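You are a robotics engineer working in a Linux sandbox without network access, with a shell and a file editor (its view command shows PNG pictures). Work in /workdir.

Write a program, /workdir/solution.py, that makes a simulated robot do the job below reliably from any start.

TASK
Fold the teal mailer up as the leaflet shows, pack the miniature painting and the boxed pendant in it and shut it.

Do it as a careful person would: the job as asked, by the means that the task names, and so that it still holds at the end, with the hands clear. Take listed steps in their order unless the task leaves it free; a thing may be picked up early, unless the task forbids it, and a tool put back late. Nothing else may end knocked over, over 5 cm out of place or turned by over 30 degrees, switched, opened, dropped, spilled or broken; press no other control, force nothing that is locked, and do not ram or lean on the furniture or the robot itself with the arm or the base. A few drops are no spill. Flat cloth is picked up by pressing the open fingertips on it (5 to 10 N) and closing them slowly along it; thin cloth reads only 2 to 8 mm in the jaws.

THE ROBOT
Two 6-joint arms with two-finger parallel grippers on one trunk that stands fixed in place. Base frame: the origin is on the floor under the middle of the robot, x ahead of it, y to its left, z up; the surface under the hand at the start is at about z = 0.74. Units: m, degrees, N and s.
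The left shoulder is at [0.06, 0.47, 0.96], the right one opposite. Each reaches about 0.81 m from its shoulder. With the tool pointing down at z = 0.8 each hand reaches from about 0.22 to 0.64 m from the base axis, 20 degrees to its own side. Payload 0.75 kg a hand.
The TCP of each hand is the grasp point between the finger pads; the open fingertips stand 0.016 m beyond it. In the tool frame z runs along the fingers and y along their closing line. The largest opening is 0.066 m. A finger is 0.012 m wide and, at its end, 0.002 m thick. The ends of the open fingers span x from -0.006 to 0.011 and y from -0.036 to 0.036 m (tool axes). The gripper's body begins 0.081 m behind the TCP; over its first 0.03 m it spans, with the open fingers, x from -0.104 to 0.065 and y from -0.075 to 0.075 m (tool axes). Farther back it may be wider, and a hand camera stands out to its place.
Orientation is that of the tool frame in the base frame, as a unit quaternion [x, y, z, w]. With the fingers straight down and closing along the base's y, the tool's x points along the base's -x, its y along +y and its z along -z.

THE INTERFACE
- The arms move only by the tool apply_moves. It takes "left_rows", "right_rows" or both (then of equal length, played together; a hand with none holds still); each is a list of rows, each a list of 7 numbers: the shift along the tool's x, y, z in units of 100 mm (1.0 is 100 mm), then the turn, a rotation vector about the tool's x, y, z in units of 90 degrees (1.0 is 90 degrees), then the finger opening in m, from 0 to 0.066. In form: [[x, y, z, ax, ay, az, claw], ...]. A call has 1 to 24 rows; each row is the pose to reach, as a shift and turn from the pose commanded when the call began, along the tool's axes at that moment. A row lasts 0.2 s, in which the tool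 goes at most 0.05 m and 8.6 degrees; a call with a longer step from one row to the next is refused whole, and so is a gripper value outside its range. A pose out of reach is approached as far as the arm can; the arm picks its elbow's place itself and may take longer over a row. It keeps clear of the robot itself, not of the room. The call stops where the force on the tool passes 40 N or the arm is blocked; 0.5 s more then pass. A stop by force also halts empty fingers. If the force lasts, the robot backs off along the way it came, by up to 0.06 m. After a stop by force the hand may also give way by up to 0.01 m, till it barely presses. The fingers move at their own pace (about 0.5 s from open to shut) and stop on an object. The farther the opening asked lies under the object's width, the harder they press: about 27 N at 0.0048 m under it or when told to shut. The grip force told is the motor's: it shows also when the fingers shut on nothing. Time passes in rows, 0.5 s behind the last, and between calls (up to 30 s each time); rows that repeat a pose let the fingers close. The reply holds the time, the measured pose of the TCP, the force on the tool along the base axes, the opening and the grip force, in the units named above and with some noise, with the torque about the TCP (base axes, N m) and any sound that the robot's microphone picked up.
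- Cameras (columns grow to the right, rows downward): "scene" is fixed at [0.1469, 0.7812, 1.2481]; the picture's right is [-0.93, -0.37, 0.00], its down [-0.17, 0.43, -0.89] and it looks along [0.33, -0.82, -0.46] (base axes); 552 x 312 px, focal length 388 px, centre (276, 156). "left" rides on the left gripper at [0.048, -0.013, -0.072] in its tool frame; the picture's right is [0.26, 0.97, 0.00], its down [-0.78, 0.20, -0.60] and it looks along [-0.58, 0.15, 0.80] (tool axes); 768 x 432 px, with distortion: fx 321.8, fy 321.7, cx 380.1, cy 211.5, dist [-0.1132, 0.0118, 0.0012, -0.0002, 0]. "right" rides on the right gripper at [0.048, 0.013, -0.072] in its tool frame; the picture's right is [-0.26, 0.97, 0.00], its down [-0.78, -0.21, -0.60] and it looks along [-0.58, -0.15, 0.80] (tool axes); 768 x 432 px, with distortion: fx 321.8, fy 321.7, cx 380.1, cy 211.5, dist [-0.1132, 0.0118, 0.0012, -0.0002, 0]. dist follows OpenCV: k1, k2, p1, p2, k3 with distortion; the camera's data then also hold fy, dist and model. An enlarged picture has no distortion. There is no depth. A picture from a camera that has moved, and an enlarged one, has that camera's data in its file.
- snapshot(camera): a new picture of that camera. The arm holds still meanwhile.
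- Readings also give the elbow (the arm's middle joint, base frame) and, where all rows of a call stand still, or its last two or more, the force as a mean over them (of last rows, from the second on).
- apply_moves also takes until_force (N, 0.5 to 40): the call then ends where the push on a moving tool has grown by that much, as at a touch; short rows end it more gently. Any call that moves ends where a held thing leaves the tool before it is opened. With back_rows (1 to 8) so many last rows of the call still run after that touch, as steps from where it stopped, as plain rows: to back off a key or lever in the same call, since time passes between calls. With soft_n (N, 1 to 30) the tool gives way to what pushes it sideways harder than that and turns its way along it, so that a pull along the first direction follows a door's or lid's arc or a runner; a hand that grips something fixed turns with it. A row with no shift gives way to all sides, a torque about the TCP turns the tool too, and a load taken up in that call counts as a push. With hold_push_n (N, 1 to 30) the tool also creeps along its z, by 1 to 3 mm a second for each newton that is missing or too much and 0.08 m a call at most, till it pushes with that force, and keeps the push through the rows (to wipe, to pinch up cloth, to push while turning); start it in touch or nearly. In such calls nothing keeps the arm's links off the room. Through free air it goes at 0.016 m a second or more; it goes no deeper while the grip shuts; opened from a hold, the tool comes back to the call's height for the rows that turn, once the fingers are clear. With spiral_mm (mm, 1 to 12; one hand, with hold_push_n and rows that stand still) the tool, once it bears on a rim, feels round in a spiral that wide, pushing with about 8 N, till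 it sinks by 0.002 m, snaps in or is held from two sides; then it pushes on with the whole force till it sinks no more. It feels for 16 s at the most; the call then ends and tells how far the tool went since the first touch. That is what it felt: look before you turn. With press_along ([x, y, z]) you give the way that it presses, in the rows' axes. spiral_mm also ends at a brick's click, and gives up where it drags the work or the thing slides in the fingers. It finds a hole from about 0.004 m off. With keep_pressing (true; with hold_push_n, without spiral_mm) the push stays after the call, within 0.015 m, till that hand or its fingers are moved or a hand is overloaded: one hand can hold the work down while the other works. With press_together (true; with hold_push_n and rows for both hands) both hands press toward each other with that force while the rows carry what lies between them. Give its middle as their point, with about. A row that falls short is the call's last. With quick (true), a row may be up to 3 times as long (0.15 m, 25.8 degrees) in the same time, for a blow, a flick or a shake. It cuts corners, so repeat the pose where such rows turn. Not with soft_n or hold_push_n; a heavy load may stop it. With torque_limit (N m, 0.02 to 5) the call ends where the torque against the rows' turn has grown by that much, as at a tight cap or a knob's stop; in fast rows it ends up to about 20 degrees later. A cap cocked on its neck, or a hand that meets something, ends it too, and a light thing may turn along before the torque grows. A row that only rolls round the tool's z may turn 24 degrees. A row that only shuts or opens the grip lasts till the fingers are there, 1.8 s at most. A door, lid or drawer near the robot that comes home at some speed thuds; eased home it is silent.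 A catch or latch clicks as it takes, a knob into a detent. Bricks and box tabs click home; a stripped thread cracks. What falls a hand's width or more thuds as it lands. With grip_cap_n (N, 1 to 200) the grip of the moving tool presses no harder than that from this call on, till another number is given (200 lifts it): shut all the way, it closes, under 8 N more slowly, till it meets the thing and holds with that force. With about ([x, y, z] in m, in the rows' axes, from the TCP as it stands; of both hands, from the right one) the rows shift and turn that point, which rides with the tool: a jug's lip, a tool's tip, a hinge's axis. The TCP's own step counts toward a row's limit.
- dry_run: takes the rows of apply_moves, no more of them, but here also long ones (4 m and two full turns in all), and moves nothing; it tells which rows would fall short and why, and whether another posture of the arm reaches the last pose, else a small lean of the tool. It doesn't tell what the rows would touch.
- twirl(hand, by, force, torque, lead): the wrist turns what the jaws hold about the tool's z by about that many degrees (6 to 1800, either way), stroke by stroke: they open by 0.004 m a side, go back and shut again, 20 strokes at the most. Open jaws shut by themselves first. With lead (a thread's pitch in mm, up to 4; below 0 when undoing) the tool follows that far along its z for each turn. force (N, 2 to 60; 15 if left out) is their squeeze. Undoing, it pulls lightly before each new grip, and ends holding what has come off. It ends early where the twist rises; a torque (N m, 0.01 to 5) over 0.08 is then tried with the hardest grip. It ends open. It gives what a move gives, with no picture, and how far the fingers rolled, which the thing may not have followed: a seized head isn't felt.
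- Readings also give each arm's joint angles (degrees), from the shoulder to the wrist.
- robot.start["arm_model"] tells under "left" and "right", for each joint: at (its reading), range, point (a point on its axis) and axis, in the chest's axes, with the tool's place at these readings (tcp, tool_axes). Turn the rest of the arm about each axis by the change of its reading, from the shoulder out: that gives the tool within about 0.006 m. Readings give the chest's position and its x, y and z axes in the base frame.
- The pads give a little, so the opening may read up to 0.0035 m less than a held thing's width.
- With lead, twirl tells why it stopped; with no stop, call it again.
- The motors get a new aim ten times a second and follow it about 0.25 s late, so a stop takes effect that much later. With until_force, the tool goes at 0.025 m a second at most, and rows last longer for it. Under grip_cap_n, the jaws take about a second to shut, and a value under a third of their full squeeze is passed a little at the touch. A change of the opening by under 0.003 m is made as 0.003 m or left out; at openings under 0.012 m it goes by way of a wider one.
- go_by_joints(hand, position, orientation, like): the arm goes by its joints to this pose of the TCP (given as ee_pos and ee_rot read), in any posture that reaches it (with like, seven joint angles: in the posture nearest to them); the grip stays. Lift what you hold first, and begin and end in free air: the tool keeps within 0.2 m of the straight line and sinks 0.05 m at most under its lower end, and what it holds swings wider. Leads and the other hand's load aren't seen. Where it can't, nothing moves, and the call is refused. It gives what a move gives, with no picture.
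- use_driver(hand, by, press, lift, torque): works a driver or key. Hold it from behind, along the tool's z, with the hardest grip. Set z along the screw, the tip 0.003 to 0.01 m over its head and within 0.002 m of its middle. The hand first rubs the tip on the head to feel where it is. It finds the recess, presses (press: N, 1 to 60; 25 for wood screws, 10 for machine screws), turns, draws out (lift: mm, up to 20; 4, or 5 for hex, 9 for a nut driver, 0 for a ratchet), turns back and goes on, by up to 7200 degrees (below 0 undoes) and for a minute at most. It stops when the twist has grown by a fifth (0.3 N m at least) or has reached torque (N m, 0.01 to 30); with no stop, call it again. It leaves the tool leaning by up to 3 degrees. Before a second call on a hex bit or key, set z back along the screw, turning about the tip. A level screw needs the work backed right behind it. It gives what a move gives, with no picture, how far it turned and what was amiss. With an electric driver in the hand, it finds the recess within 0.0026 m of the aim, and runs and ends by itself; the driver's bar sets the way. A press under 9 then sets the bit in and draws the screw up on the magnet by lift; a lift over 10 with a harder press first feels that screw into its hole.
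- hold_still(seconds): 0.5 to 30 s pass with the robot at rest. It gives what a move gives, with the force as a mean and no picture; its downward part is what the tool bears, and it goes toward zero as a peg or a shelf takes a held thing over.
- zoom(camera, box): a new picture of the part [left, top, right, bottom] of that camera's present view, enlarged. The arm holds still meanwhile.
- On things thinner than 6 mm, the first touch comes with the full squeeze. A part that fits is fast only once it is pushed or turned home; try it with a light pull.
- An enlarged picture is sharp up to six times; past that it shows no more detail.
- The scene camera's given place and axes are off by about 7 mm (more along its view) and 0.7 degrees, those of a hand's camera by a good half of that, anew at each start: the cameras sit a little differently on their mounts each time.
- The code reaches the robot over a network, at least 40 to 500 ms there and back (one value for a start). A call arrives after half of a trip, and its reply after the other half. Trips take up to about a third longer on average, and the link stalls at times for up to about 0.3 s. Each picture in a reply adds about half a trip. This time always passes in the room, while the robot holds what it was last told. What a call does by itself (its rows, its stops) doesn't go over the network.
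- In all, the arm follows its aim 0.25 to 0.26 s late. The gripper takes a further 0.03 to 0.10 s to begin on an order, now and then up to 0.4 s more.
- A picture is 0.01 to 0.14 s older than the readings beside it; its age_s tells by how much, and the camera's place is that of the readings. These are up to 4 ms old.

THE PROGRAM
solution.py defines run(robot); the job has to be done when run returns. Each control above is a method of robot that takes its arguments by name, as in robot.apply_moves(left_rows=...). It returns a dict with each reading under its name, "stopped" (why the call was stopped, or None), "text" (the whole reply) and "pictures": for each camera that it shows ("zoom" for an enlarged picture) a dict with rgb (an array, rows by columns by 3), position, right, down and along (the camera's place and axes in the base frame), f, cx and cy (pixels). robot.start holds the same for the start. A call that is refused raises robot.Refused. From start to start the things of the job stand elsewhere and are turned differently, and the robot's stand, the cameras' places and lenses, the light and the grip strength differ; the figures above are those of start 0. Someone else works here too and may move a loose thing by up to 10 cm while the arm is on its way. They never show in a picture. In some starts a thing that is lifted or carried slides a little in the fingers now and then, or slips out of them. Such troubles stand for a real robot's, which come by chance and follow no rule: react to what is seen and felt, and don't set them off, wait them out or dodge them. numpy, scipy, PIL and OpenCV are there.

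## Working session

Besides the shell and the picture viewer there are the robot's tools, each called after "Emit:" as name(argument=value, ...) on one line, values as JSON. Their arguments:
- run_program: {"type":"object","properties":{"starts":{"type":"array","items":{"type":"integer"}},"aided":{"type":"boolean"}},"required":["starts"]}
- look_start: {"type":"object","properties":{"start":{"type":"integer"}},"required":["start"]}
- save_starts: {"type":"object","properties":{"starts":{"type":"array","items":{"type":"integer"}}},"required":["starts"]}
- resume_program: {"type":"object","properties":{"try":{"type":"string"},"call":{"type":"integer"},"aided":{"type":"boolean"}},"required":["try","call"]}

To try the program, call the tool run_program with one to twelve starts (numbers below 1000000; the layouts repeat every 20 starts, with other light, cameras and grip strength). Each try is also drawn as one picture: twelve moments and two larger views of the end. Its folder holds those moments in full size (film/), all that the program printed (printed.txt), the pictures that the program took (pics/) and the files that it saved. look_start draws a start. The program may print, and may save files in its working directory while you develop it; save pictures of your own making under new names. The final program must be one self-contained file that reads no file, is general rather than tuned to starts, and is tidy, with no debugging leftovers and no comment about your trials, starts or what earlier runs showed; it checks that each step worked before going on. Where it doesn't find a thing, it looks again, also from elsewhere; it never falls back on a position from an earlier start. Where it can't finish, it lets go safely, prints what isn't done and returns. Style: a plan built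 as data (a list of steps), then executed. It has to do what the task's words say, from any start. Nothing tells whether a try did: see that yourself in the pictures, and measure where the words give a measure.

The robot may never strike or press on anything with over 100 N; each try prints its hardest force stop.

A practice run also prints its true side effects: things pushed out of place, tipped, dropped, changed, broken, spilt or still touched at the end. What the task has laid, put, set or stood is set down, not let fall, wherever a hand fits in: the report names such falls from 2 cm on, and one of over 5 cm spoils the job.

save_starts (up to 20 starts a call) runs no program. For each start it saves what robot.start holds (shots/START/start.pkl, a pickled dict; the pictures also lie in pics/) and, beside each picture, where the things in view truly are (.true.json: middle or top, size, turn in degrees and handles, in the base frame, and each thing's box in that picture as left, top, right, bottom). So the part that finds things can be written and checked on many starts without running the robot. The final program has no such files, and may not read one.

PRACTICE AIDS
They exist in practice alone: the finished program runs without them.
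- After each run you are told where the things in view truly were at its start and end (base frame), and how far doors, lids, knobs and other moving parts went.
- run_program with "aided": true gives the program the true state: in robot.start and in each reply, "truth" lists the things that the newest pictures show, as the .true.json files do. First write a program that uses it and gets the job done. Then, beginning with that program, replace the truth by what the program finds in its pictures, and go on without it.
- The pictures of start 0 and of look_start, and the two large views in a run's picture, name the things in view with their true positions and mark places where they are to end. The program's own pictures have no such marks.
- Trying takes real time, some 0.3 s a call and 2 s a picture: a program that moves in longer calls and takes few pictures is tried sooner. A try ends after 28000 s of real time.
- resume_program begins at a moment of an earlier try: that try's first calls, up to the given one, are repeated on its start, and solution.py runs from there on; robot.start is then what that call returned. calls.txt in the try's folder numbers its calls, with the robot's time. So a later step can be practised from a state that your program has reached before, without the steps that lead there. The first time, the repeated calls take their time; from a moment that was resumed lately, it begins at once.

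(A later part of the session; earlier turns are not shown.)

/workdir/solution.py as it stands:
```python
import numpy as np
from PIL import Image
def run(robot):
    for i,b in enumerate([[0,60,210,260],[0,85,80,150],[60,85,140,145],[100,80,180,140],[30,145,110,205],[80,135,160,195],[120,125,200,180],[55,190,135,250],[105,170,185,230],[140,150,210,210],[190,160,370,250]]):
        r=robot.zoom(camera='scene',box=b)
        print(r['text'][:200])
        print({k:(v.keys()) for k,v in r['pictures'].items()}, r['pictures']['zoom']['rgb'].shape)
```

```bash
cd /workdir; ls runs/002_start10 runs/002_start10/*/; cat runs/002_start10/calls.txt; cat > tmp/mont2.py <<'E'
import sys,glob
from PIL import Image, ImageDraw
out=sys.argv[1]; cols=int(sys.argv[2]); w=int(sys.argv[3]); fs=sys.argv[4:]
ims=[Image.open(f).convert('RGB') for f in fs]
h=int(w*ims[0].size[1]/ims[0].size[0])
rows=(len(ims)+cols-1)//cols
W=Image.new('RGB',(w*cols,h*rows))
for j,im in enumerate(ims):
    im=im.resize((w,h),Image.LANCZOS); ImageDraw.Draw(im).text((3,3),fs[j].split('/')[-1],fill=(255,0,0))
    W.paste(im,((j%cols)*w,(j//cols)*h))
W.save(out)
E
python3 tmp/mont2.py tmp/a.png 3 552 $(ls runs/002_start10/pics/*zoom*.png)
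```

```text
runs/002_start10:
calls.txt
film
film.png
pics
printed.txt
solution.py

runs/002_start10/film/:
00_0s.png
01_0s.png
02_0s.png
03_0s.png
04_0s.png
05_0s.png
06_2s.png
07_2s.png
08_2s.png
09_2s.png
10_2s.png
11_2s.png

runs/002_start10/pics/:
000_left.json
000_left.png
000_right.json
000_right.png
000_scene.json
000_scene.png
001_zoom.json
001_zoom.png
002_zoom.json
002_zoom.png
003_zoom.json
003_zoom.png
004_zoom.json
004_zoom.png
005_zoom.json
005_zoom.png
006_zoom.json
006_zoom.png
007_zoom.json
007_zoom.png
008_zoom.json
008_zoom.png
009_zoom.json
009_zoom.png
010_zoom.json
010_zoom.png
011_zoom.json
011_zoom.png
1 0.1 s zoom
2 0.2 s zoom
3 0.4 s zoom
4 0.6 s zoom
5 0.7 s zoom
6 0.9 s zoom
7 1.0 s zoom
8 1.2 s zoom
9 1.3 s zoom
10 1.5 s zoom
11 1.6 s zoom
```

View /workdir/tmp/a.png

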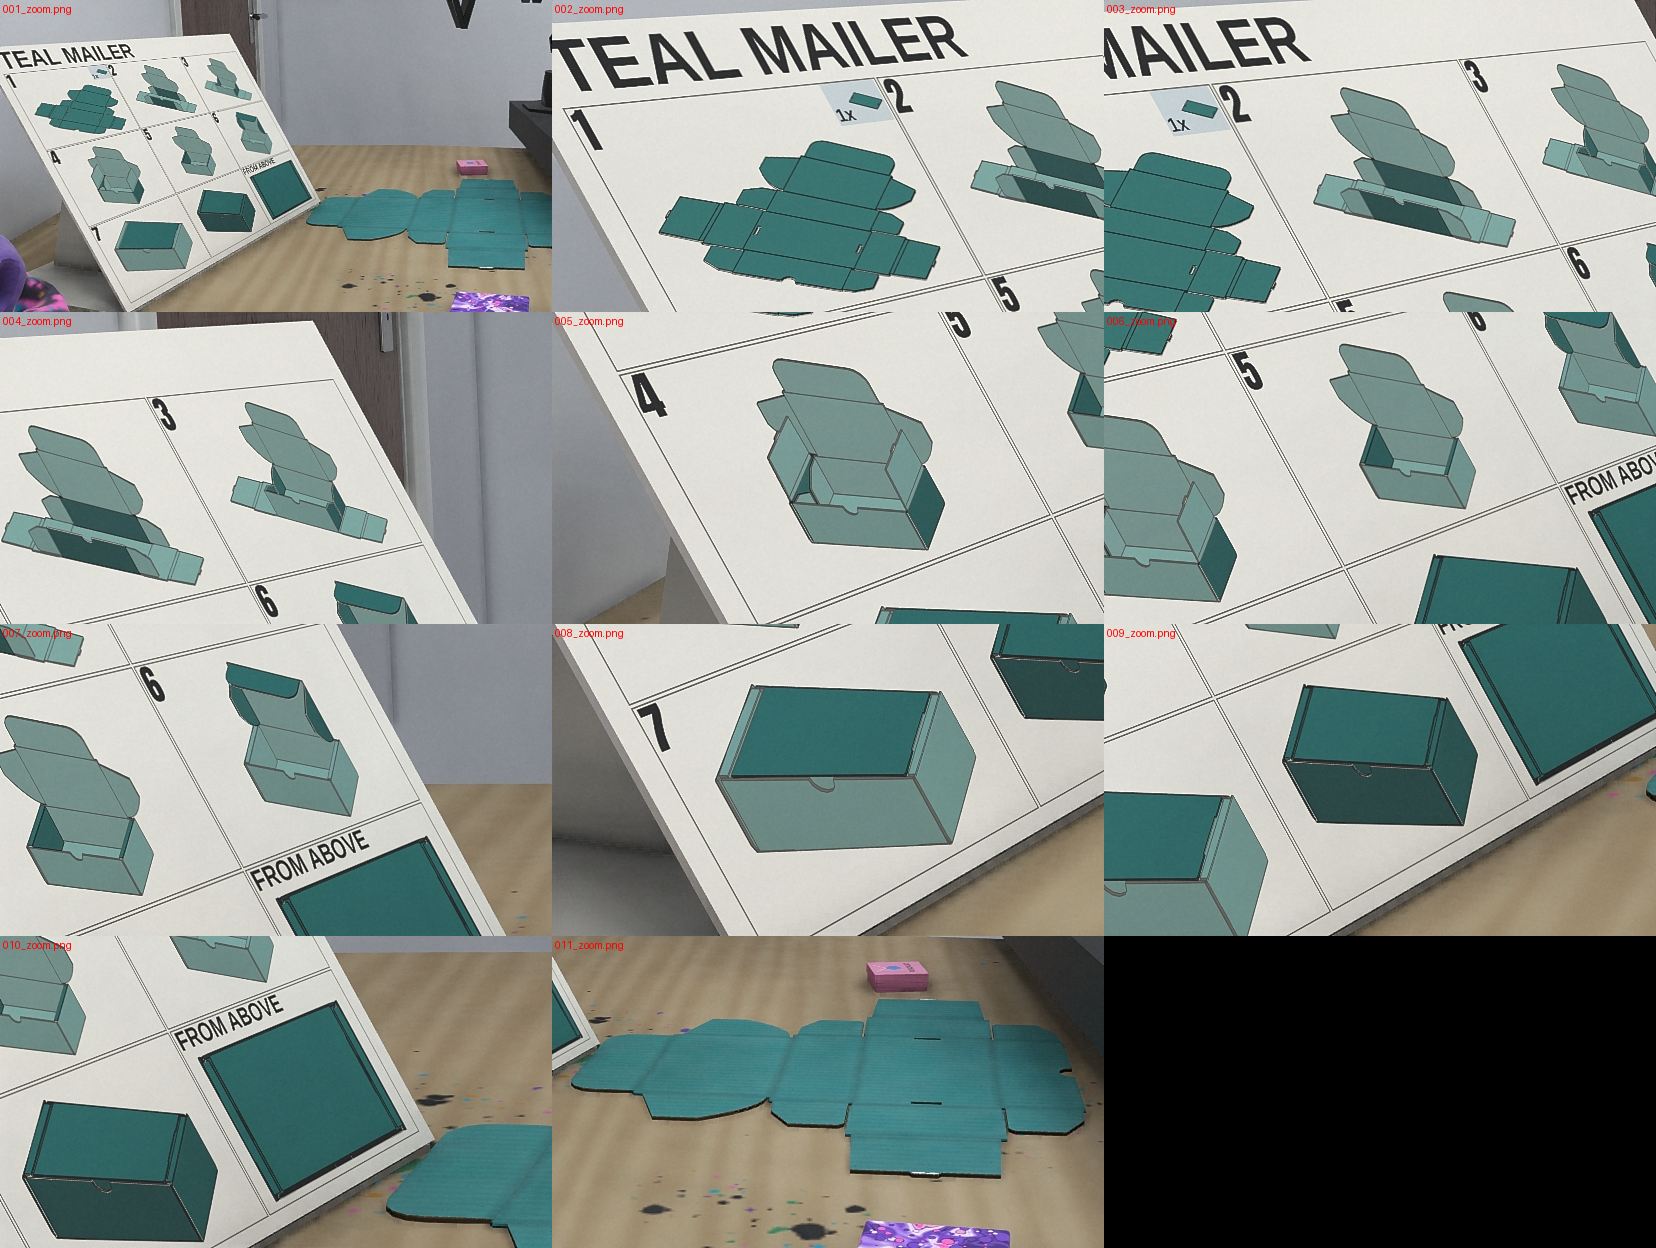

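```bash
cd /workdir; which gcc g++ cc clang; python3 -c "
import numpy,scipy,cv2,PIL;print(numpy.__version__,scipy.__version__,cv2.__version__,PIL.__version__)
import importlib
for m in ['matplotlib','numba','mujoco','torch','sklearn','skimage']:
    try: importlib.import_module(m); print(m,'ok')
    except Exception as e: print(m,'no')
"
mkdir -p dev; cat > dev/lib0.py <<'E'
import numpy as np, time, pickle, os, sys
from scipy.spatial.transform import Rotation as Rot
np.set_printoptions(suppress=True, precision=4, linewidth=200)
def rz(d): return Rot.from_euler('z',d,degrees=True).as_matrix()
def rv(ax,d): 
    ax=np.array(ax,float); return Rot.from_rotvec(ax/np.linalg.norm(ax)*np.radians(d)).as_matrix()
DOWN=np.array([[-1,0,0],[0,1,0],[0,0,-1.]])
class Bot:
    def __init__(s,robot):
        s.r=robot; s.last=robot.start; s.cmd={}; s.g={}; s.log=[]
        for h in ('left','right'):
            s.cmd[h]=s.pose(h); s.g[h]=s.last[h+'_finger_gap']
    def pose(s,h): return np.array(s.last[h+'_ee_pos']),Rot.from_quat(s.last[h+'_ee_rot']).as_matrix()
    def keep(s,r,tag=''):
        if 'left_ee_pos' in r: s.last=r
        d={k:v for k,v in r.items() if k not in('pictures',)}
        d['tag']=tag; d['cmd']=dict(s.cmd); s.log.append(d); return r
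    def go(s,h,p=None,R=None,g=None,v=0.04,w=8.0,hold=0,**kw):
        p0,R0=s.cmd[h]; p=p0 if p is None else np.array(p,float); R=R0 if R is None else R
        g=s.g[h] if g is None else g
        d=Rot.from_matrix(R0.T@R).as_rotvec()
        n=max(1,int(np.ceil(max(np.linalg.norm(p-p0)/v,np.degrees(np.linalg.norm(d))/w))))
        pts=[(p0+(p-p0)*k/n,R0@Rot.from_rotvec(d*k/n).as_matrix()) for k in range(1,n+1)]+[(p,R)]*hold
        for i in range(0,len(pts),24):
            a,A=s.cmd[h]
            rows=[[*(A.T@(q-a)*10),*(Rot.from_matrix(A.T@Q).as_rotvec()/(np.pi/2)),g] for q,Q in pts[i:i+24]]
            r=s.r.apply_moves(**{h+'_rows':[[float(x) for x in w_] for w_ in rows]},**kw)
            s.cmd[h]=pts[i:i+24][-1]; s.g[h]=g; s.keep(r,'go')
            if r['stopped']: print('STOP',r['stopped']); break
        return r
    def save(s): pickle.dump(s.log,open('log.pkl','wb'))
E
cat > dev/e1.py <<'E'
def run(robot):
    b=Bot(robot); print(os.getcwd(), robot.start.keys())
    m=[t for t in robot.start['truth'] if t['name']=='teal mailer'][0] if isinstance(robot.start['truth'],list) else None
    print(type(robot.start['truth']),m)
    c=np.array([0.35,-0.008,0.741])
    t=time.time()
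    r=b.go('right',[0.3,-0.4,1.0]); print(time.time()-t, r['text'], r['pictures'].keys())
    t=time.time()
    r=b.go('left',[0.30,0.0,0.98],rv([0,1,0],25)@DOWN); print(time.time()-t, r['text'], r['pictures'].keys())
    for box in ([0,0,384,216],[192,0,576,216],[384,0,768,216],[0,108,384,324],[192,108,576,324],[384,108,768,324]):
        t=time.time(); r=b.keep(robot.zoom(camera='left',box=box)); print(time.time()-t)
    print(r['text'])
    r=b.go('left',g=0.0); print(r['text'])
    r=b.keep(robot.zoom(camera='scene',box=[180,0,400,124]))
    r=b.go('left',[0.35,0.0,0.9],DOWN,g=0.066);print(r['text'])
    r=b.keep(robot.zoom(camera='scene',box=[140,10,420,190]))
    r=b.go('left',[0.35,0.0,0.9],rz(-90)@DOWN);print(r['text'])
    r=b.keep(robot.zoom(camera='scene',box=[140,10,420,190]))
    r=b.go('left',g=0.0); print(r['text'])
    r=b.keep(robot.zoom(camera='scene',box=[140,10,420,190]))
    b.save()
E
cat dev/lib0.py dev/e1.py > solution.py
```

```text
2.3.5 1.16.1 4.12.0 12.3.0
matplotlib no
numba no
mujoco ok
torch no
sklearn no
skimage nowhich: no gcc in (/usr/local/sbin:/usr/local/bin:/usr/sbin:/usr/bin:/sbin:/bin)
which: no g++ in (/usr/local/sbin:/usr/local/bin:/usr/sbin:/usr/bin:/sbin:/bin)
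which: no cc in (/usr/local/sbin:/usr/local/bin:/usr/sbin:/usr/bin:/sbin:/bin)
which: no clang in (/usr/local/sbin:/usr/local/bin:/usr/sbin:/usr/bin:/sbin:/bin)
```

Emit:
run_program(starts=[6], aided=true)

```text
start 6: the program crashed; ended at 0 s after 1 calls; force stops 0; side effects: none; picture: runs/003_start6/film.png
truly, at the start (base frame, m): teal mailer middle [0.35, -0.008, 0.741], turned -108.0 degrees; miniature painting middle [0.365, 0.304, 0.748], turned -84.0 degrees; teal mailer inside top [0.354, -0.009, 0.743], turned -108.0 degrees; boxed pendant middle [0.338, -0.267, 0.749], turned -91.0 degrees; teal mailer right wall top middle [0.303, -0.152, 0.741], turned to -0.0 degrees (shut 90.0, open 0.0); teal mailer right outer wall middle [0.314, -0.12, 0.741], turned to -0.0 degrees (shut 90.0, open 0.0); teal mailer right inner wall middle [0.293, -0.182, 0.741], turned to -0.0 degrees (shut 90.0, open 0.0); teal mailer right back ear middle [0.392, -0.135, 0.741], turned to 0.0 degrees (shut 90.0, open 0.0); teal mailer right front ear middle [0.241, -0.085, 0.741], turned to -0.0 degrees (shut 90.0, open 0.0); teal mailer right lid wing middle [0.472, -0.152, 0.741], turned to 0.0 degrees (shut 90.0, open 0.0); teal mailer back wall middle [0.428, -0.034, 0.741], turned to -0.0 degrees (shut 90.0, open 0.0); teal mailer left front ear middle [0.308, 0.119, 0.741], turned to -0.0 degrees (shut 90.0, open 0.0); teal mailer front wall middle [0.274, 0.017, 0.741], turned to 0.0 degrees (shut 90.0, open 0.0); teal mailer left wall top middle [0.398, 0.135, 0.741], turned to -0.0 degrees (shut 90.0, open 0.0); teal mailer left inner wall middle [0.408, 0.165, 0.741], turned to -0.0 degrees (shut 90.0, open 0.0); teal mailer left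 outer wall middle [0.387, 0.104, 0.741], turned to -0.0 degrees (shut 90.0, open 0.0)
truly, at the end (base frame, m): teal mailer middle [0.35, -0.008, 0.741], turned -108.0 degrees; miniature painting middle [0.365, 0.304, 0.748], turned -84.0 degrees; teal mailer inside top [0.354, -0.009, 0.743], turned -108.0 degrees; boxed pendant middle [0.338, -0.267, 0.749], turned -91.0 degrees; teal mailer right wall top middle [0.303, -0.152, 0.741], turned to -0.0 degrees (shut 90.0, open 0.0); teal mailer right outer wall middle [0.314, -0.12, 0.741], turned to -0.0 degrees (shut 90.0, open 0.0); teal mailer right inner wall middle [0.293, -0.182, 0.741], turned to -0.0 degrees (shut 90.0, open 0.0); teal mailer right back ear middle [0.392, -0.135, 0.741], turned to 0.0 degrees (shut 90.0, open 0.0); teal mailer right front ear middle [0.241, -0.085, 0.741], turned to -0.0 degrees (shut 90.0, open 0.0); teal mailer right lid wing middle [0.472, -0.152, 0.741], turned to 0.0 degrees (shut 90.0, open 0.0); teal mailer back wall middle [0.428, -0.034, 0.741], turned to -0.0 degrees (shut 90.0, open 0.0); teal mailer left front ear middle [0.308, 0.119, 0.741], turned to -0.0 degrees (shut 90.0, open 0.0); teal mailer front wall middle [0.274, 0.017, 0.741], turned to 0.0 degrees (shut 90.0, open 0.0); teal mailer left wall top middle [0.398, 0.135, 0.741], turned to -0.0 degrees (shut 90.0, open 0.0); teal mailer left inner wall middle [0.408, 0.165, 0.741], turned to -0.0 degrees (shut 90.0, open 0.0); teal mailer left outer wall middle [0.387, 0.104, 0.741], turned to -0.0 degrees (shut 90.0, open 0.0)
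truly, parts that move: teal mailer right wall top turns from 90 (shut) to 0 (open) degrees: -0 at the start, -0 to -0 on the way, -0 at the end; teal mailer right outer wall turns from 90 (shut) to 0 (open) degrees: -0 at the start, -0 to -0 on the way, -0 at the end; teal mailer right inner wall turns from 90 (shut) to 0 (open) degrees: -0 at the start, -0 to -0 on the way, -0 at the end; teal mailer right back ear turns from 90 (shut) to 0 (open) degrees: 0 at the start, 0 to 0 on the way, 0 at the end; teal mailer right front ear turns from 90 (shut) to 0 (open) degrees: -0 at the start, -0 to -0 on the way, -0 at the end; teal mailer right lid wing turns from 90 (shut) to 0 (open) degrees: 0 at the start, 0 to 0 on the way, 0 at the end; teal mailer back wall turns from 90 (shut) to 0 (open) degrees: -0 at the start, -0 to -0 on the way, -0 at the end; teal mailer left front ear turns from 90 (shut) to 0 (open) degrees: -0 at the start, -0 to -0 on the way, -0 at the end
/workdir/runs/003_start6 dict_keys(['stopped', 'text', 'clock', 'left_ee_pos', 'left_ee_rot', 'left_force', 'left_torque', 'left_finger_gap', 'left_grasp_force', 'left_joint angles', 'left_elbow', 'right_ee_pos', 'right_ee_rot', 'right_force', 'right_torque', 'right_finger_gap', 'right_grasp_force', 'right_joint angles', 'right_elbow', 'chest position', 'chest axes', 'truth', 'pictures', 'arm_model'])
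<class 'list'> {'name': 'teal mailer', 'centre': [0.35, -0.008, 0.741], 'size': [0.176, 0.103, 0.003], 'yaw': -108.0, 'tilt': 0, 'foot_top_z': [0.74, 0.743]}
Traceback (most recent call last):
  File "solution.py", line 38, in run
    r=b.go('right',[0.3,-0.4,1.0]); print(time.time()-t, r['text'], r['pictures'].keys())
  File "solution.py", line 27, in go
    r=s.r.apply_moves(**{h+'_rows':[[float(x) for x in w_] for w_ in rows]},**kw)
Refused: 0.0661 is not a number from 0 to 0.066
```

```bash
cd /workdir; sed -i "s/s.g\[h\]=s.last\[h+'_finger_gap'\]/s.g[h]=min(0.066,s.last[h+'_finger_gap'])/" dev/lib0.py; cat dev/lib0.py dev/e1.py > solution.py; python3 -c "import mujoco; print(mujoco.__version__)"
```

```text
3.10.0
```

Emit:
run_program(starts=[6], aided=true)

```text
start 6: the program ran to its end; ended at 12 s after 16 calls; force stops 0; side effects: none; picture: runs/004_start6/film.png
truly, at the start (base frame, m): teal mailer middle [0.35, -0.008, 0.741], turned -108.0 degrees; miniature painting middle [0.365, 0.304, 0.748], turned -84.0 degrees; teal mailer inside top [0.354, -0.009, 0.743], turned -108.0 degrees; boxed pendant middle [0.338, -0.267, 0.749], turned -91.0 degrees; teal mailer right wall top middle [0.303, -0.152, 0.741], turned to -0.0 degrees (shut 90.0, open 0.0); teal mailer right outer wall middle [0.314, -0.12, 0.741], turned to -0.0 degrees (shut 90.0, open 0.0); teal mailer right inner wall middle [0.293, -0.182, 0.741], turned to -0.0 degrees (shut 90.0, open 0.0); teal mailer right back ear middle [0.392, -0.135, 0.741], turned to 0.0 degrees (shut 90.0, open 0.0); teal mailer right front ear middle [0.241, -0.085, 0.741], turned to -0.0 degrees (shut 90.0, open 0.0); teal mailer right lid wing middle [0.472, -0.152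, 0.741], turned to 0.0 degrees (shut 90.0, open 0.0); teal mailer back wall middle [0.428, -0.034, 0.741], turned to -0.0 degrees (shut 90.0, open 0.0); teal mailer left front ear middle [0.308, 0.119, 0.741], turned to -0.0 degrees (shut 90.0, open 0.0); teal mailer front wall middle [0.274, 0.017, 0.741], turned to 0.0 degrees (shut 90.0, open 0.0); teal mailer left wall top middle [0.398, 0.135, 0.741], turned to -0.0 degrees (shut 90.0, open 0.0); teal mailer left inner wall middle [0.408, 0.165, 0.741], turned to -0.0 degrees (shut 90.0, open 0.0); teal mailer left outer wall middle [0.387, 0.104, 0.741], turned to -0.0 degrees (shut 90.0, open 0.0)
truly, at the end (base frame, m): teal mailer middle [0.35, -0.008, 0.741], turned -108.0 degrees; miniature painting middle [0.365, 0.304, 0.748], turned -84.0 degrees; teal mailer inside top [0.354, -0.009, 0.743], turned -108.0 degrees; boxed pendant middle [0.338, -0.267, 0.749], turned -91.0 degrees; teal mailer front wall middle [0.274, 0.017, 0.741], turned to 0.0 degrees (shut 90.0, open 0.0); teal mailer back wall middle [0.428, -0.034, 0.741], turned to -0.0 degrees (shut 90.0, open 0.0); teal mailer left outer wall middle [0.387, 0.104, 0.741], turned to -0.0 degrees (shut 90.0, open 0.0); teal mailer left front ear middle [0.308, 0.119, 0.741], turned to -0.0 degrees (shut 90.0, open 0.0); teal mailer left back ear middle [0.46, 0.069, 0.741], turned to 0.0 degrees (shut 90.0, open 0.0); teal mailer right outer wall middle [0.314, -0.12, 0.741], turned to -0.0 degrees (shut 90.0, open 0.0); teal mailer left wall top middle [0.398, 0.135, 0.741], turned to -0.0 degrees (shut 90.0, open 0.0); teal mailer right front ear middle [0.241, -0.085, 0.741], turned to -0.0 degrees (shut 90.0, open 0.0); teal mailer right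 back ear middle [0.392, -0.135, 0.741], turned to 0.0 degrees (shut 90.0, open 0.0); teal mailer lid middle [0.503, -0.058, 0.741], turned to -0.0 degrees (shut 90.0, open 0.0); teal mailer right wall top middle [0.303, -0.152, 0.741], turned to -0.0 degrees (shut 90.0, open 0.0); teal mailer left inner wall middle [0.408, 0.165, 0.741], turned to -0.0 degrees (shut 90.0, open 0.0)
truly, parts that move: teal mailer right wall top turns from 90 (shut) to 0 (open) degrees: -0 at the start, -0 to -0 on the way, -0 at the end; teal mailer right outer wall turns from 90 (shut) to 0 (open) degrees: -0 at the start, -0 to -0 on the way, -0 at the end; teal mailer right inner wall turns from 90 (shut) to 0 (open) degrees: -0 at the start, -0 to -0 on the way, -0 at the end; teal mailer right back ear turns from 90 (shut) to 0 (open) degrees: 0 at the start, 0 to 0 on the way, 0 at the end; teal mailer right front ear turns from 90 (shut) to 0 (open) degrees: -0 at the start, -0 to -0 on the way, -0 at the end; teal mailer right lid wing turns from 90 (shut) to 0 (open) degrees: 0 at the start, 0 to 0 on the way, 0 at the end; teal mailer back wall turns from 90 (shut) to 0 (open) degrees: -0 at the start, -0 to -0 on the way, -0 at the end; teal mailer left front ear turns from 90 (shut) to 0 (open) degrees: -0 at the start, -0 to -0 on the way, -0 at the end
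w a turn about the tool's z of: [240.0, -110.0]
chest position: [-0.0001, -0.0, 0.9601]
chest axes: [[1.0, 0.0, 0.0], [0.0, 1.0, 0.0], [0.0, 0.0, 1.0]]
clock: 7.5
left_ee_pos: [0.3507, 0.0013, 0.8889]
left_ee_rot: [0.0, 1.0, 0.011, -0.01]
left_force: [9.7, -15.9, -0.8]
left_torque: [0.12, 0.12, 0.0]
left_finger_gap: 0.0658
left_grasp_force: 0.0
left_joint angles: [58.1, 46.8, 0.0, 49.5, 0.3, 85.4, 58.0]
left_elbow: [0.1971, 0.2497, 1.1219]
right_ee_pos: [0.3029, -0.3976, 0.9983]
right_ee_rot: [-0.001, 1.0, -0.001, -0.01]
right_force: [5.1, 1.7, 0.5]
right_torque: [-0.07, 0.1, -0.01]
right_finger_gap: 0.0661
right_grasp_force: 0.0
right_joint angles: [16.4, -17.8, 0.0, 120.5, 0.3, 78.5, 16.2]
right_elbow: [0.0259, -0.48, 1.2641]
left joints allow a turn about the tool's z of: [230.0, -110.0]
chest position: [-0.0001, -0.0, 0.9601]
chest axes: [[1.0, 0.0, 0.0], [0.0, 1.0, 0.0], [0.0, 0.0, 1.0]]
clock: 10.6
left_ee_pos: [0.351, 0.0018, 0.8906]
left_ee_rot: [0.703, 0.711, 0.003, -0.012]
left_force: [-3.3, 6.5, -3.7]
left_torque: [-0.24, -0.11, 0.01]
left_finger_gap: 0.0658
left_grasp_force: 0.0
left_joint angles: [58.2, 46.3, 0.0, 50.2, -0.1, 84.9, -31.3]
left_elbow: [0.196, 0.2509, 1.1238]
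right_ee_pos: [0.3027, -0.3977, 0.9983]
right_ee_rot: [-0.001, 1.0, -0.001, -0.01]
right_force: [4.8, 2.1, 0.1]
right_torque: [-0.08, 0.12, 0.03]
right_finger_gap: 0.0661
right_grasp_force: 0.0
right_joint angles: [16.4, -17.8, 0.0, 120.6, 0.3, 78.5, 16.2]
right_elbow: [0.0259, -0.48, 1.2641]
left joints allow a turn about the tool's z of: [140.0, -200.0]
chest position: [-0.0001, -0.0, 0.9601]
chest axes: [[1.0, 0.0, 0.0], [0.0, 1.0, 0.0], [0.0, 0.0, 1.0]]
clock: 12.0
left_ee_pos: [0.351, 0.0017, 0.891]
left_ee_rot: [0.706, 0.708, 0.002, -0.011]
left_force: [1.1, -3.7, -1.8]
left_mean force: [0.57, -0.88, -1.58]
left_torque: [0.07, 0.09, 0.0]
left_finger_gap: 0.0
left_grasp_force: 23.5
left_joint angles: [58.2, 46.3, 0.0, 50.2, -0.1, 84.9, -31.7]
left_elbow: [0.196, 0.2509, 1.1238]
right_ee_pos: [0.3026, -0.3977, 0.9983]
right_ee_rot: [-0.001, 1.0, -0.001, -0.01]
right_force: [4.2, 1.4, 1.0]
right_mean force: [4.22, 1.57, 0.06]
right_torque: [-0.08, 0.05, -0.02]
right_finger_gap: 0.0661
right_grasp_force: 0.1
right_joint angles: [16.4, -17.9, 0.0, 120.6, 0.3, 78.5, 16.2]
right_elbow: [0.0259, -0.48, 1.2641]
left joints allow a turn about the tool's z of: [140.0, -200.0]
chest position: [-0.0001, -0.0, 0.9601]
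chest axes: [[1.0, 0.0, 0.0], [0.0, 1.0, 0.0], [0.0, 0.0, 1.0]]
```

```bash
cd /workdir; grep -E "^[0-9]" runs/004_start6/printed.txt | cut -c1-100; ls runs/004_start6/pics/*.png;  python3 tmp/mont2.py tmp/a.png 3 640 $(ls runs/004_start6/pics/*zoom*.png | head -6)
```

```text
2.618021011352539 clock: 2.0
2.2926275730133057 clock: 3.7
0.9765040874481201
0.8247835636138916
0.8374111652374268
0.8772659301757812
0.8374776840209961
0.9629635810852051
1.57 times; it has an f, cx and cy of its own
runs/004_start6/pics/000_left.png
runs/004_start6/pics/000_right.png
runs/004_start6/pics/000_scene.png
runs/004_start6/pics/003_zoom.png
runs/004_start6/pics/004_zoom.png
runs/004_start6/pics/005_zoom.png
runs/004_start6/pics/006_zoom.png
runs/004_start6/pics/007_zoom.png
runs/004_start6/pics/008_zoom.png
runs/004_start6/pics/011_zoom.png
runs/004_start6/pics/013_zoom.png
runs/004_start6/pics/015_zoom.png
runs/004_start6/pics/018_zoom.png
```

View /workdir/tmp/a.png

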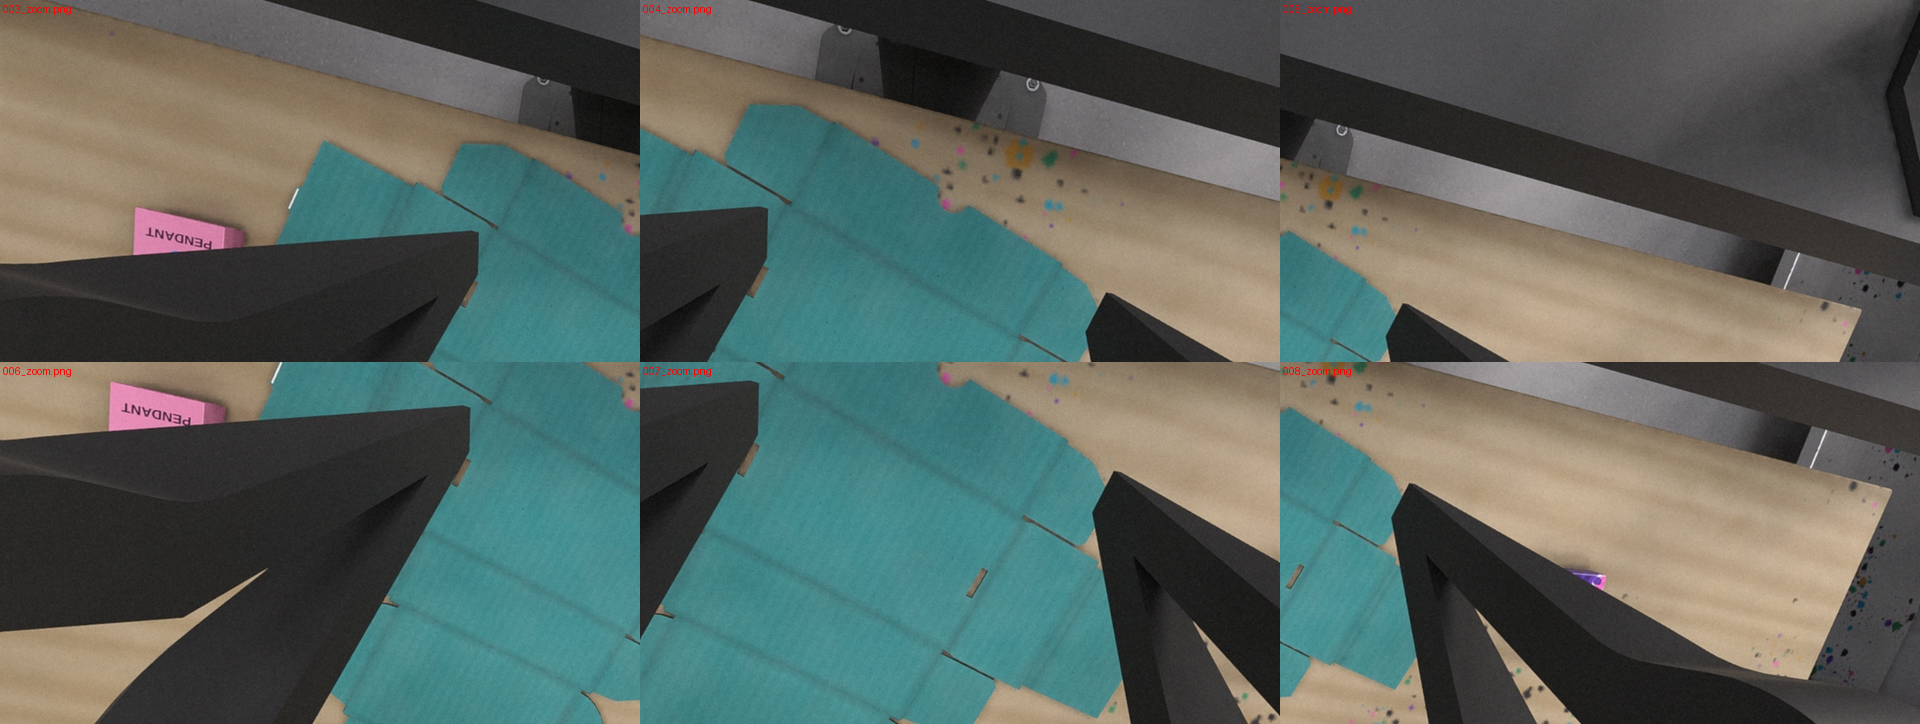

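```bash
cd /workdir; grep -E "dict_keys" runs/004_start6/printed.txt | cut -c1-100; python3 tmp/mont2.py tmp/a.png 2 828 $(ls runs/004_start6/pics/*zoom*.png | tail -4)
```

```text
/workdir/runs/004_start6 dict_keys(['stopped', 'text', 'clock', 'left_ee_pos', 'left_ee_rot', 'left_
chest axes: [[1.0, 0.0, 0.0], [0.0, 1.0, 0.0], [0.0, 0.0, 1.0]] dict_keys([])
chest axes: [[1.0, 0.0, 0.0], [0.0, 1.0, 0.0], [0.0, 0.0, 1.0]] dict_keys([])
```

View /workdir/tmp/a.png

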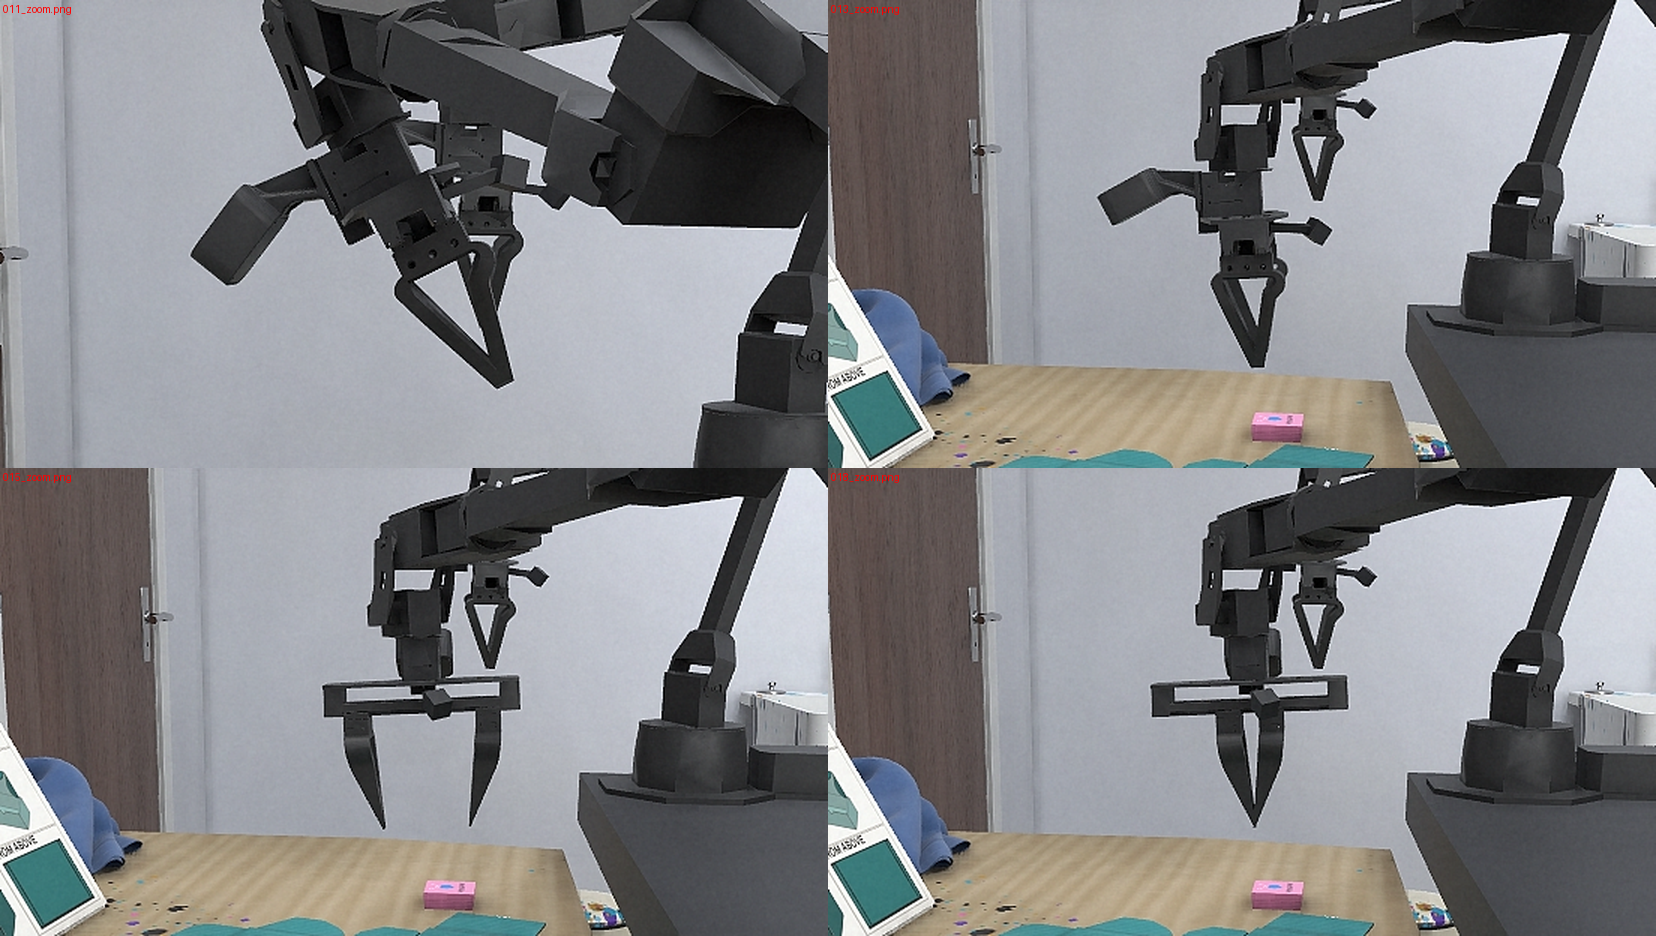

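```bash
cd /workdir
cat > dev/e2.py <<'E'
def run(robot):
    b=Bot(robot)
    rng=np.random.default_rng(1)
    def snap(h):
        r=b.keep(robot.snapshot(camera=h),'snap '+h)
    for h,sg in (('left',1),('right',-1)):
        o='right' if h=='left' else 'left'
        b.go(o,[0.3,-0.42*sg,1.0],DOWN)
        b.go(h,[0.30,0.0,1.0],rv([0,1,0],10)@DOWN,hold=2); snap(h)
        b.go(h,[0.36,0.0,0.98],rv([0,1,0],10)@DOWN,hold=2); snap(h)
        b.go(h,[0.30,0.10*sg,0.92],DOWN,hold=2); snap(h)
        b.go(h,[0.30,-0.10*sg,0.92],DOWN,hold=2); snap(h)
        b.go(h,[0.40,-0.05*sg,0.90],DOWN,hold=2); snap(h)
        b.go(h,[0.28,0.0,0.84],DOWN,hold=2); snap(h)
        b.go(h,[0.38,0.1*sg,0.84],rz(-90*sg)@DOWN,hold=2); snap(h)
        b.go(h,[0.38,0.1*sg,0.84],rv([1,0,0],-30*sg)@rz(-90*sg)@DOWN,hold=2); snap(h)
        b.go(h,[0.38,0.0,0.82],rv([1,0,0],-45*sg)@rz(-90*sg)@DOWN,hold=2); snap(h)
        b.go(h,[0.36,0.05*sg,0.82],rv([1,0,0],-45*sg)@DOWN,hold=2); snap(h)
        b.go(h,[0.33,0.12*sg,0.80],rv([1,0,0],-20*sg)@rz(-45*sg)@DOWN,hold=2); snap(h)
        b.go(h,[0.45,0.0,0.86],rz(-170*sg)@DOWN,hold=2); snap(h)
        b.go(h,[0.30,0.0,0.80],rz(-90*sg)@DOWN,hold=2); snap(h)
        b.go(h,[0.30,0.0,0.80],DOWN,hold=2,g=0.0); snap(h)
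        b.go(h,[0.30,0.2*sg,0.95],DOWN)
    b.save()
E
cat dev/lib0.py dev/e2.py > solution.py
```

```text
(no output)
```

Emit:
run_program(starts=[6], aided=true)

```text
start 6: the program ran to its end; ended at 82 s after 60 calls; force stops 0; side effects: none; picture: runs/005_start6/film.png
truly, at the start (base frame, m): teal mailer middle [0.35, -0.008, 0.741], turned -108.0 degrees; miniature painting middle [0.365, 0.304, 0.748], turned -84.0 degrees; teal mailer inside top [0.354, -0.009, 0.743], turned -108.0 degrees; boxed pendant middle [0.338, -0.267, 0.749], turned -91.0 degrees; teal mailer right wall top middle [0.303, -0.152, 0.741], turned to -0.0 degrees (shut 90.0, open 0.0); teal mailer right outer wall middle [0.314, -0.12, 0.741], turned to -0.0 degrees (shut 90.0, open 0.0); teal mailer right inner wall middle [0.293, -0.182, 0.741], turned to -0.0 degrees (shut 90.0, open 0.0); teal mailer right back ear middle [0.392, -0.135, 0.741], turned to 0.0 degrees (shut 90.0, open 0.0); teal mailer right front ear middle [0.241, -0.085, 0.741], turned to -0.0 degrees (shut 90.0, open 0.0); teal mailer right lid wing middle [0.472, -0.152, 0.741], turned to 0.0 degrees (shut 90.0, open 0.0); teal mailer back wall middle [0.428, -0.034, 0.741], turned to -0.0 degrees (shut 90.0, open 0.0); teal mailer left front ear middle [0.308, 0.119, 0.741], turned to -0.0 degrees (shut 90.0, open 0.0); teal mailer front wall middle [0.274, 0.017, 0.741], turned to 0.0 degrees (shut 90.0, open 0.0); teal mailer left wall top middle [0.398, 0.135, 0.741], turned to -0.0 degrees (shut 90.0, open 0.0); teal mailer left inner wall middle [0.408, 0.165, 0.741], turned to -0.0 degrees (shut 90.0, open 0.0); teal mailer left outer wall middle [0.387, 0.104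, 0.741], turned to -0.0 degrees (shut 90.0, open 0.0)
truly, at the end (base frame, m): teal mailer middle [0.35, -0.008, 0.741], turned -108.0 degrees; miniature painting middle [0.365, 0.304, 0.748], turned -84.0 degrees; teal mailer inside top [0.354, -0.009, 0.743], turned -108.0 degrees; boxed pendant middle [0.338, -0.267, 0.749], turned -91.0 degrees; teal mailer right inner wall middle [0.293, -0.182, 0.741], turned to -0.0 degrees (shut 90.0, open 0.0); teal mailer right wall top middle [0.303, -0.152, 0.741], turned to -0.0 degrees (shut 90.0, open 0.0); teal mailer right outer wall middle [0.314, -0.12, 0.741], turned to -0.0 degrees (shut 90.0, open 0.0); teal mailer right back ear middle [0.392, -0.135, 0.741], turned to 0.0 degrees (shut 90.0, open 0.0); teal mailer right front ear middle [0.241, -0.085, 0.741], turned to -0.0 degrees (shut 90.0, open 0.0); teal mailer right lid wing middle [0.472, -0.152, 0.741], turned to 0.0 degrees (shut 90.0, open 0.0); teal mailer back wall middle [0.428, -0.034, 0.741], turned to -0.0 degrees (shut 90.0, open 0.0); teal mailer front wall middle [0.274, 0.017, 0.741], turned to 0.0 degrees (shut 90.0, open 0.0); teal mailer lid middle [0.503, -0.058, 0.741], turned to -0.0 degrees (shut 90.0, open 0.0); teal mailer tuck flap middle [0.575, -0.082, 0.741], turned to -0.0 degrees (shut 90.0, open 0.0); teal mailer left back ear middle [0.46, 0.069, 0.741], turned to 0.0 degrees (shut 90.0, open 0.0); teal mailer left front ear middle [0.308, 0.119, 0.741], turned to -0.0 degrees (shut 90.0, open 0.0)
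truly, parts that move: teal mailer right wall top turns from 90 (shut) to 0 (open) degrees: -0 at the start, -0 to -0 on the way, -0 at the end; teal mailer right outer wall turns from 90 (shut) to 0 (open) degrees: -0 at the start, -0 to -0 on the way, -0 at the end; teal mailer right inner wall turns from 90 (shut) to 0 (open) degrees: -0 at the start, -0 to -0 on the way, -0 at the end; teal mailer right back ear turns from 90 (shut) to 0 (open) degrees: 0 at the start, 0 to 0 on the way, 0 at the end; teal mailer right front ear turns from 90 (shut) to 0 (open) degrees: -0 at the start, -0 to -0 on the way, -0 at the end; teal mailer right lid wing turns from 90 (shut) to 0 (open) degrees: 0 at the start, 0 to 0 on the way, 0 at the end; teal mailer back wall turns from 90 (shut) to 0 (open) degrees: -0 at the start, -0 to -0 on the way, -0 at the end; teal mailer left front ear turns from 90 (shut) to 0 (open) degrees: -0 at the start, -0 to -0 on the way, -0 at the end
```

```bash
cd /workdir; cat runs/005_start6/printed.txt; python3 tmp/mont2.py tmp/a.png 4 480 $(ls runs/005_start6/pics/*left*.png | tail -14)
```

```text
(no output)
```

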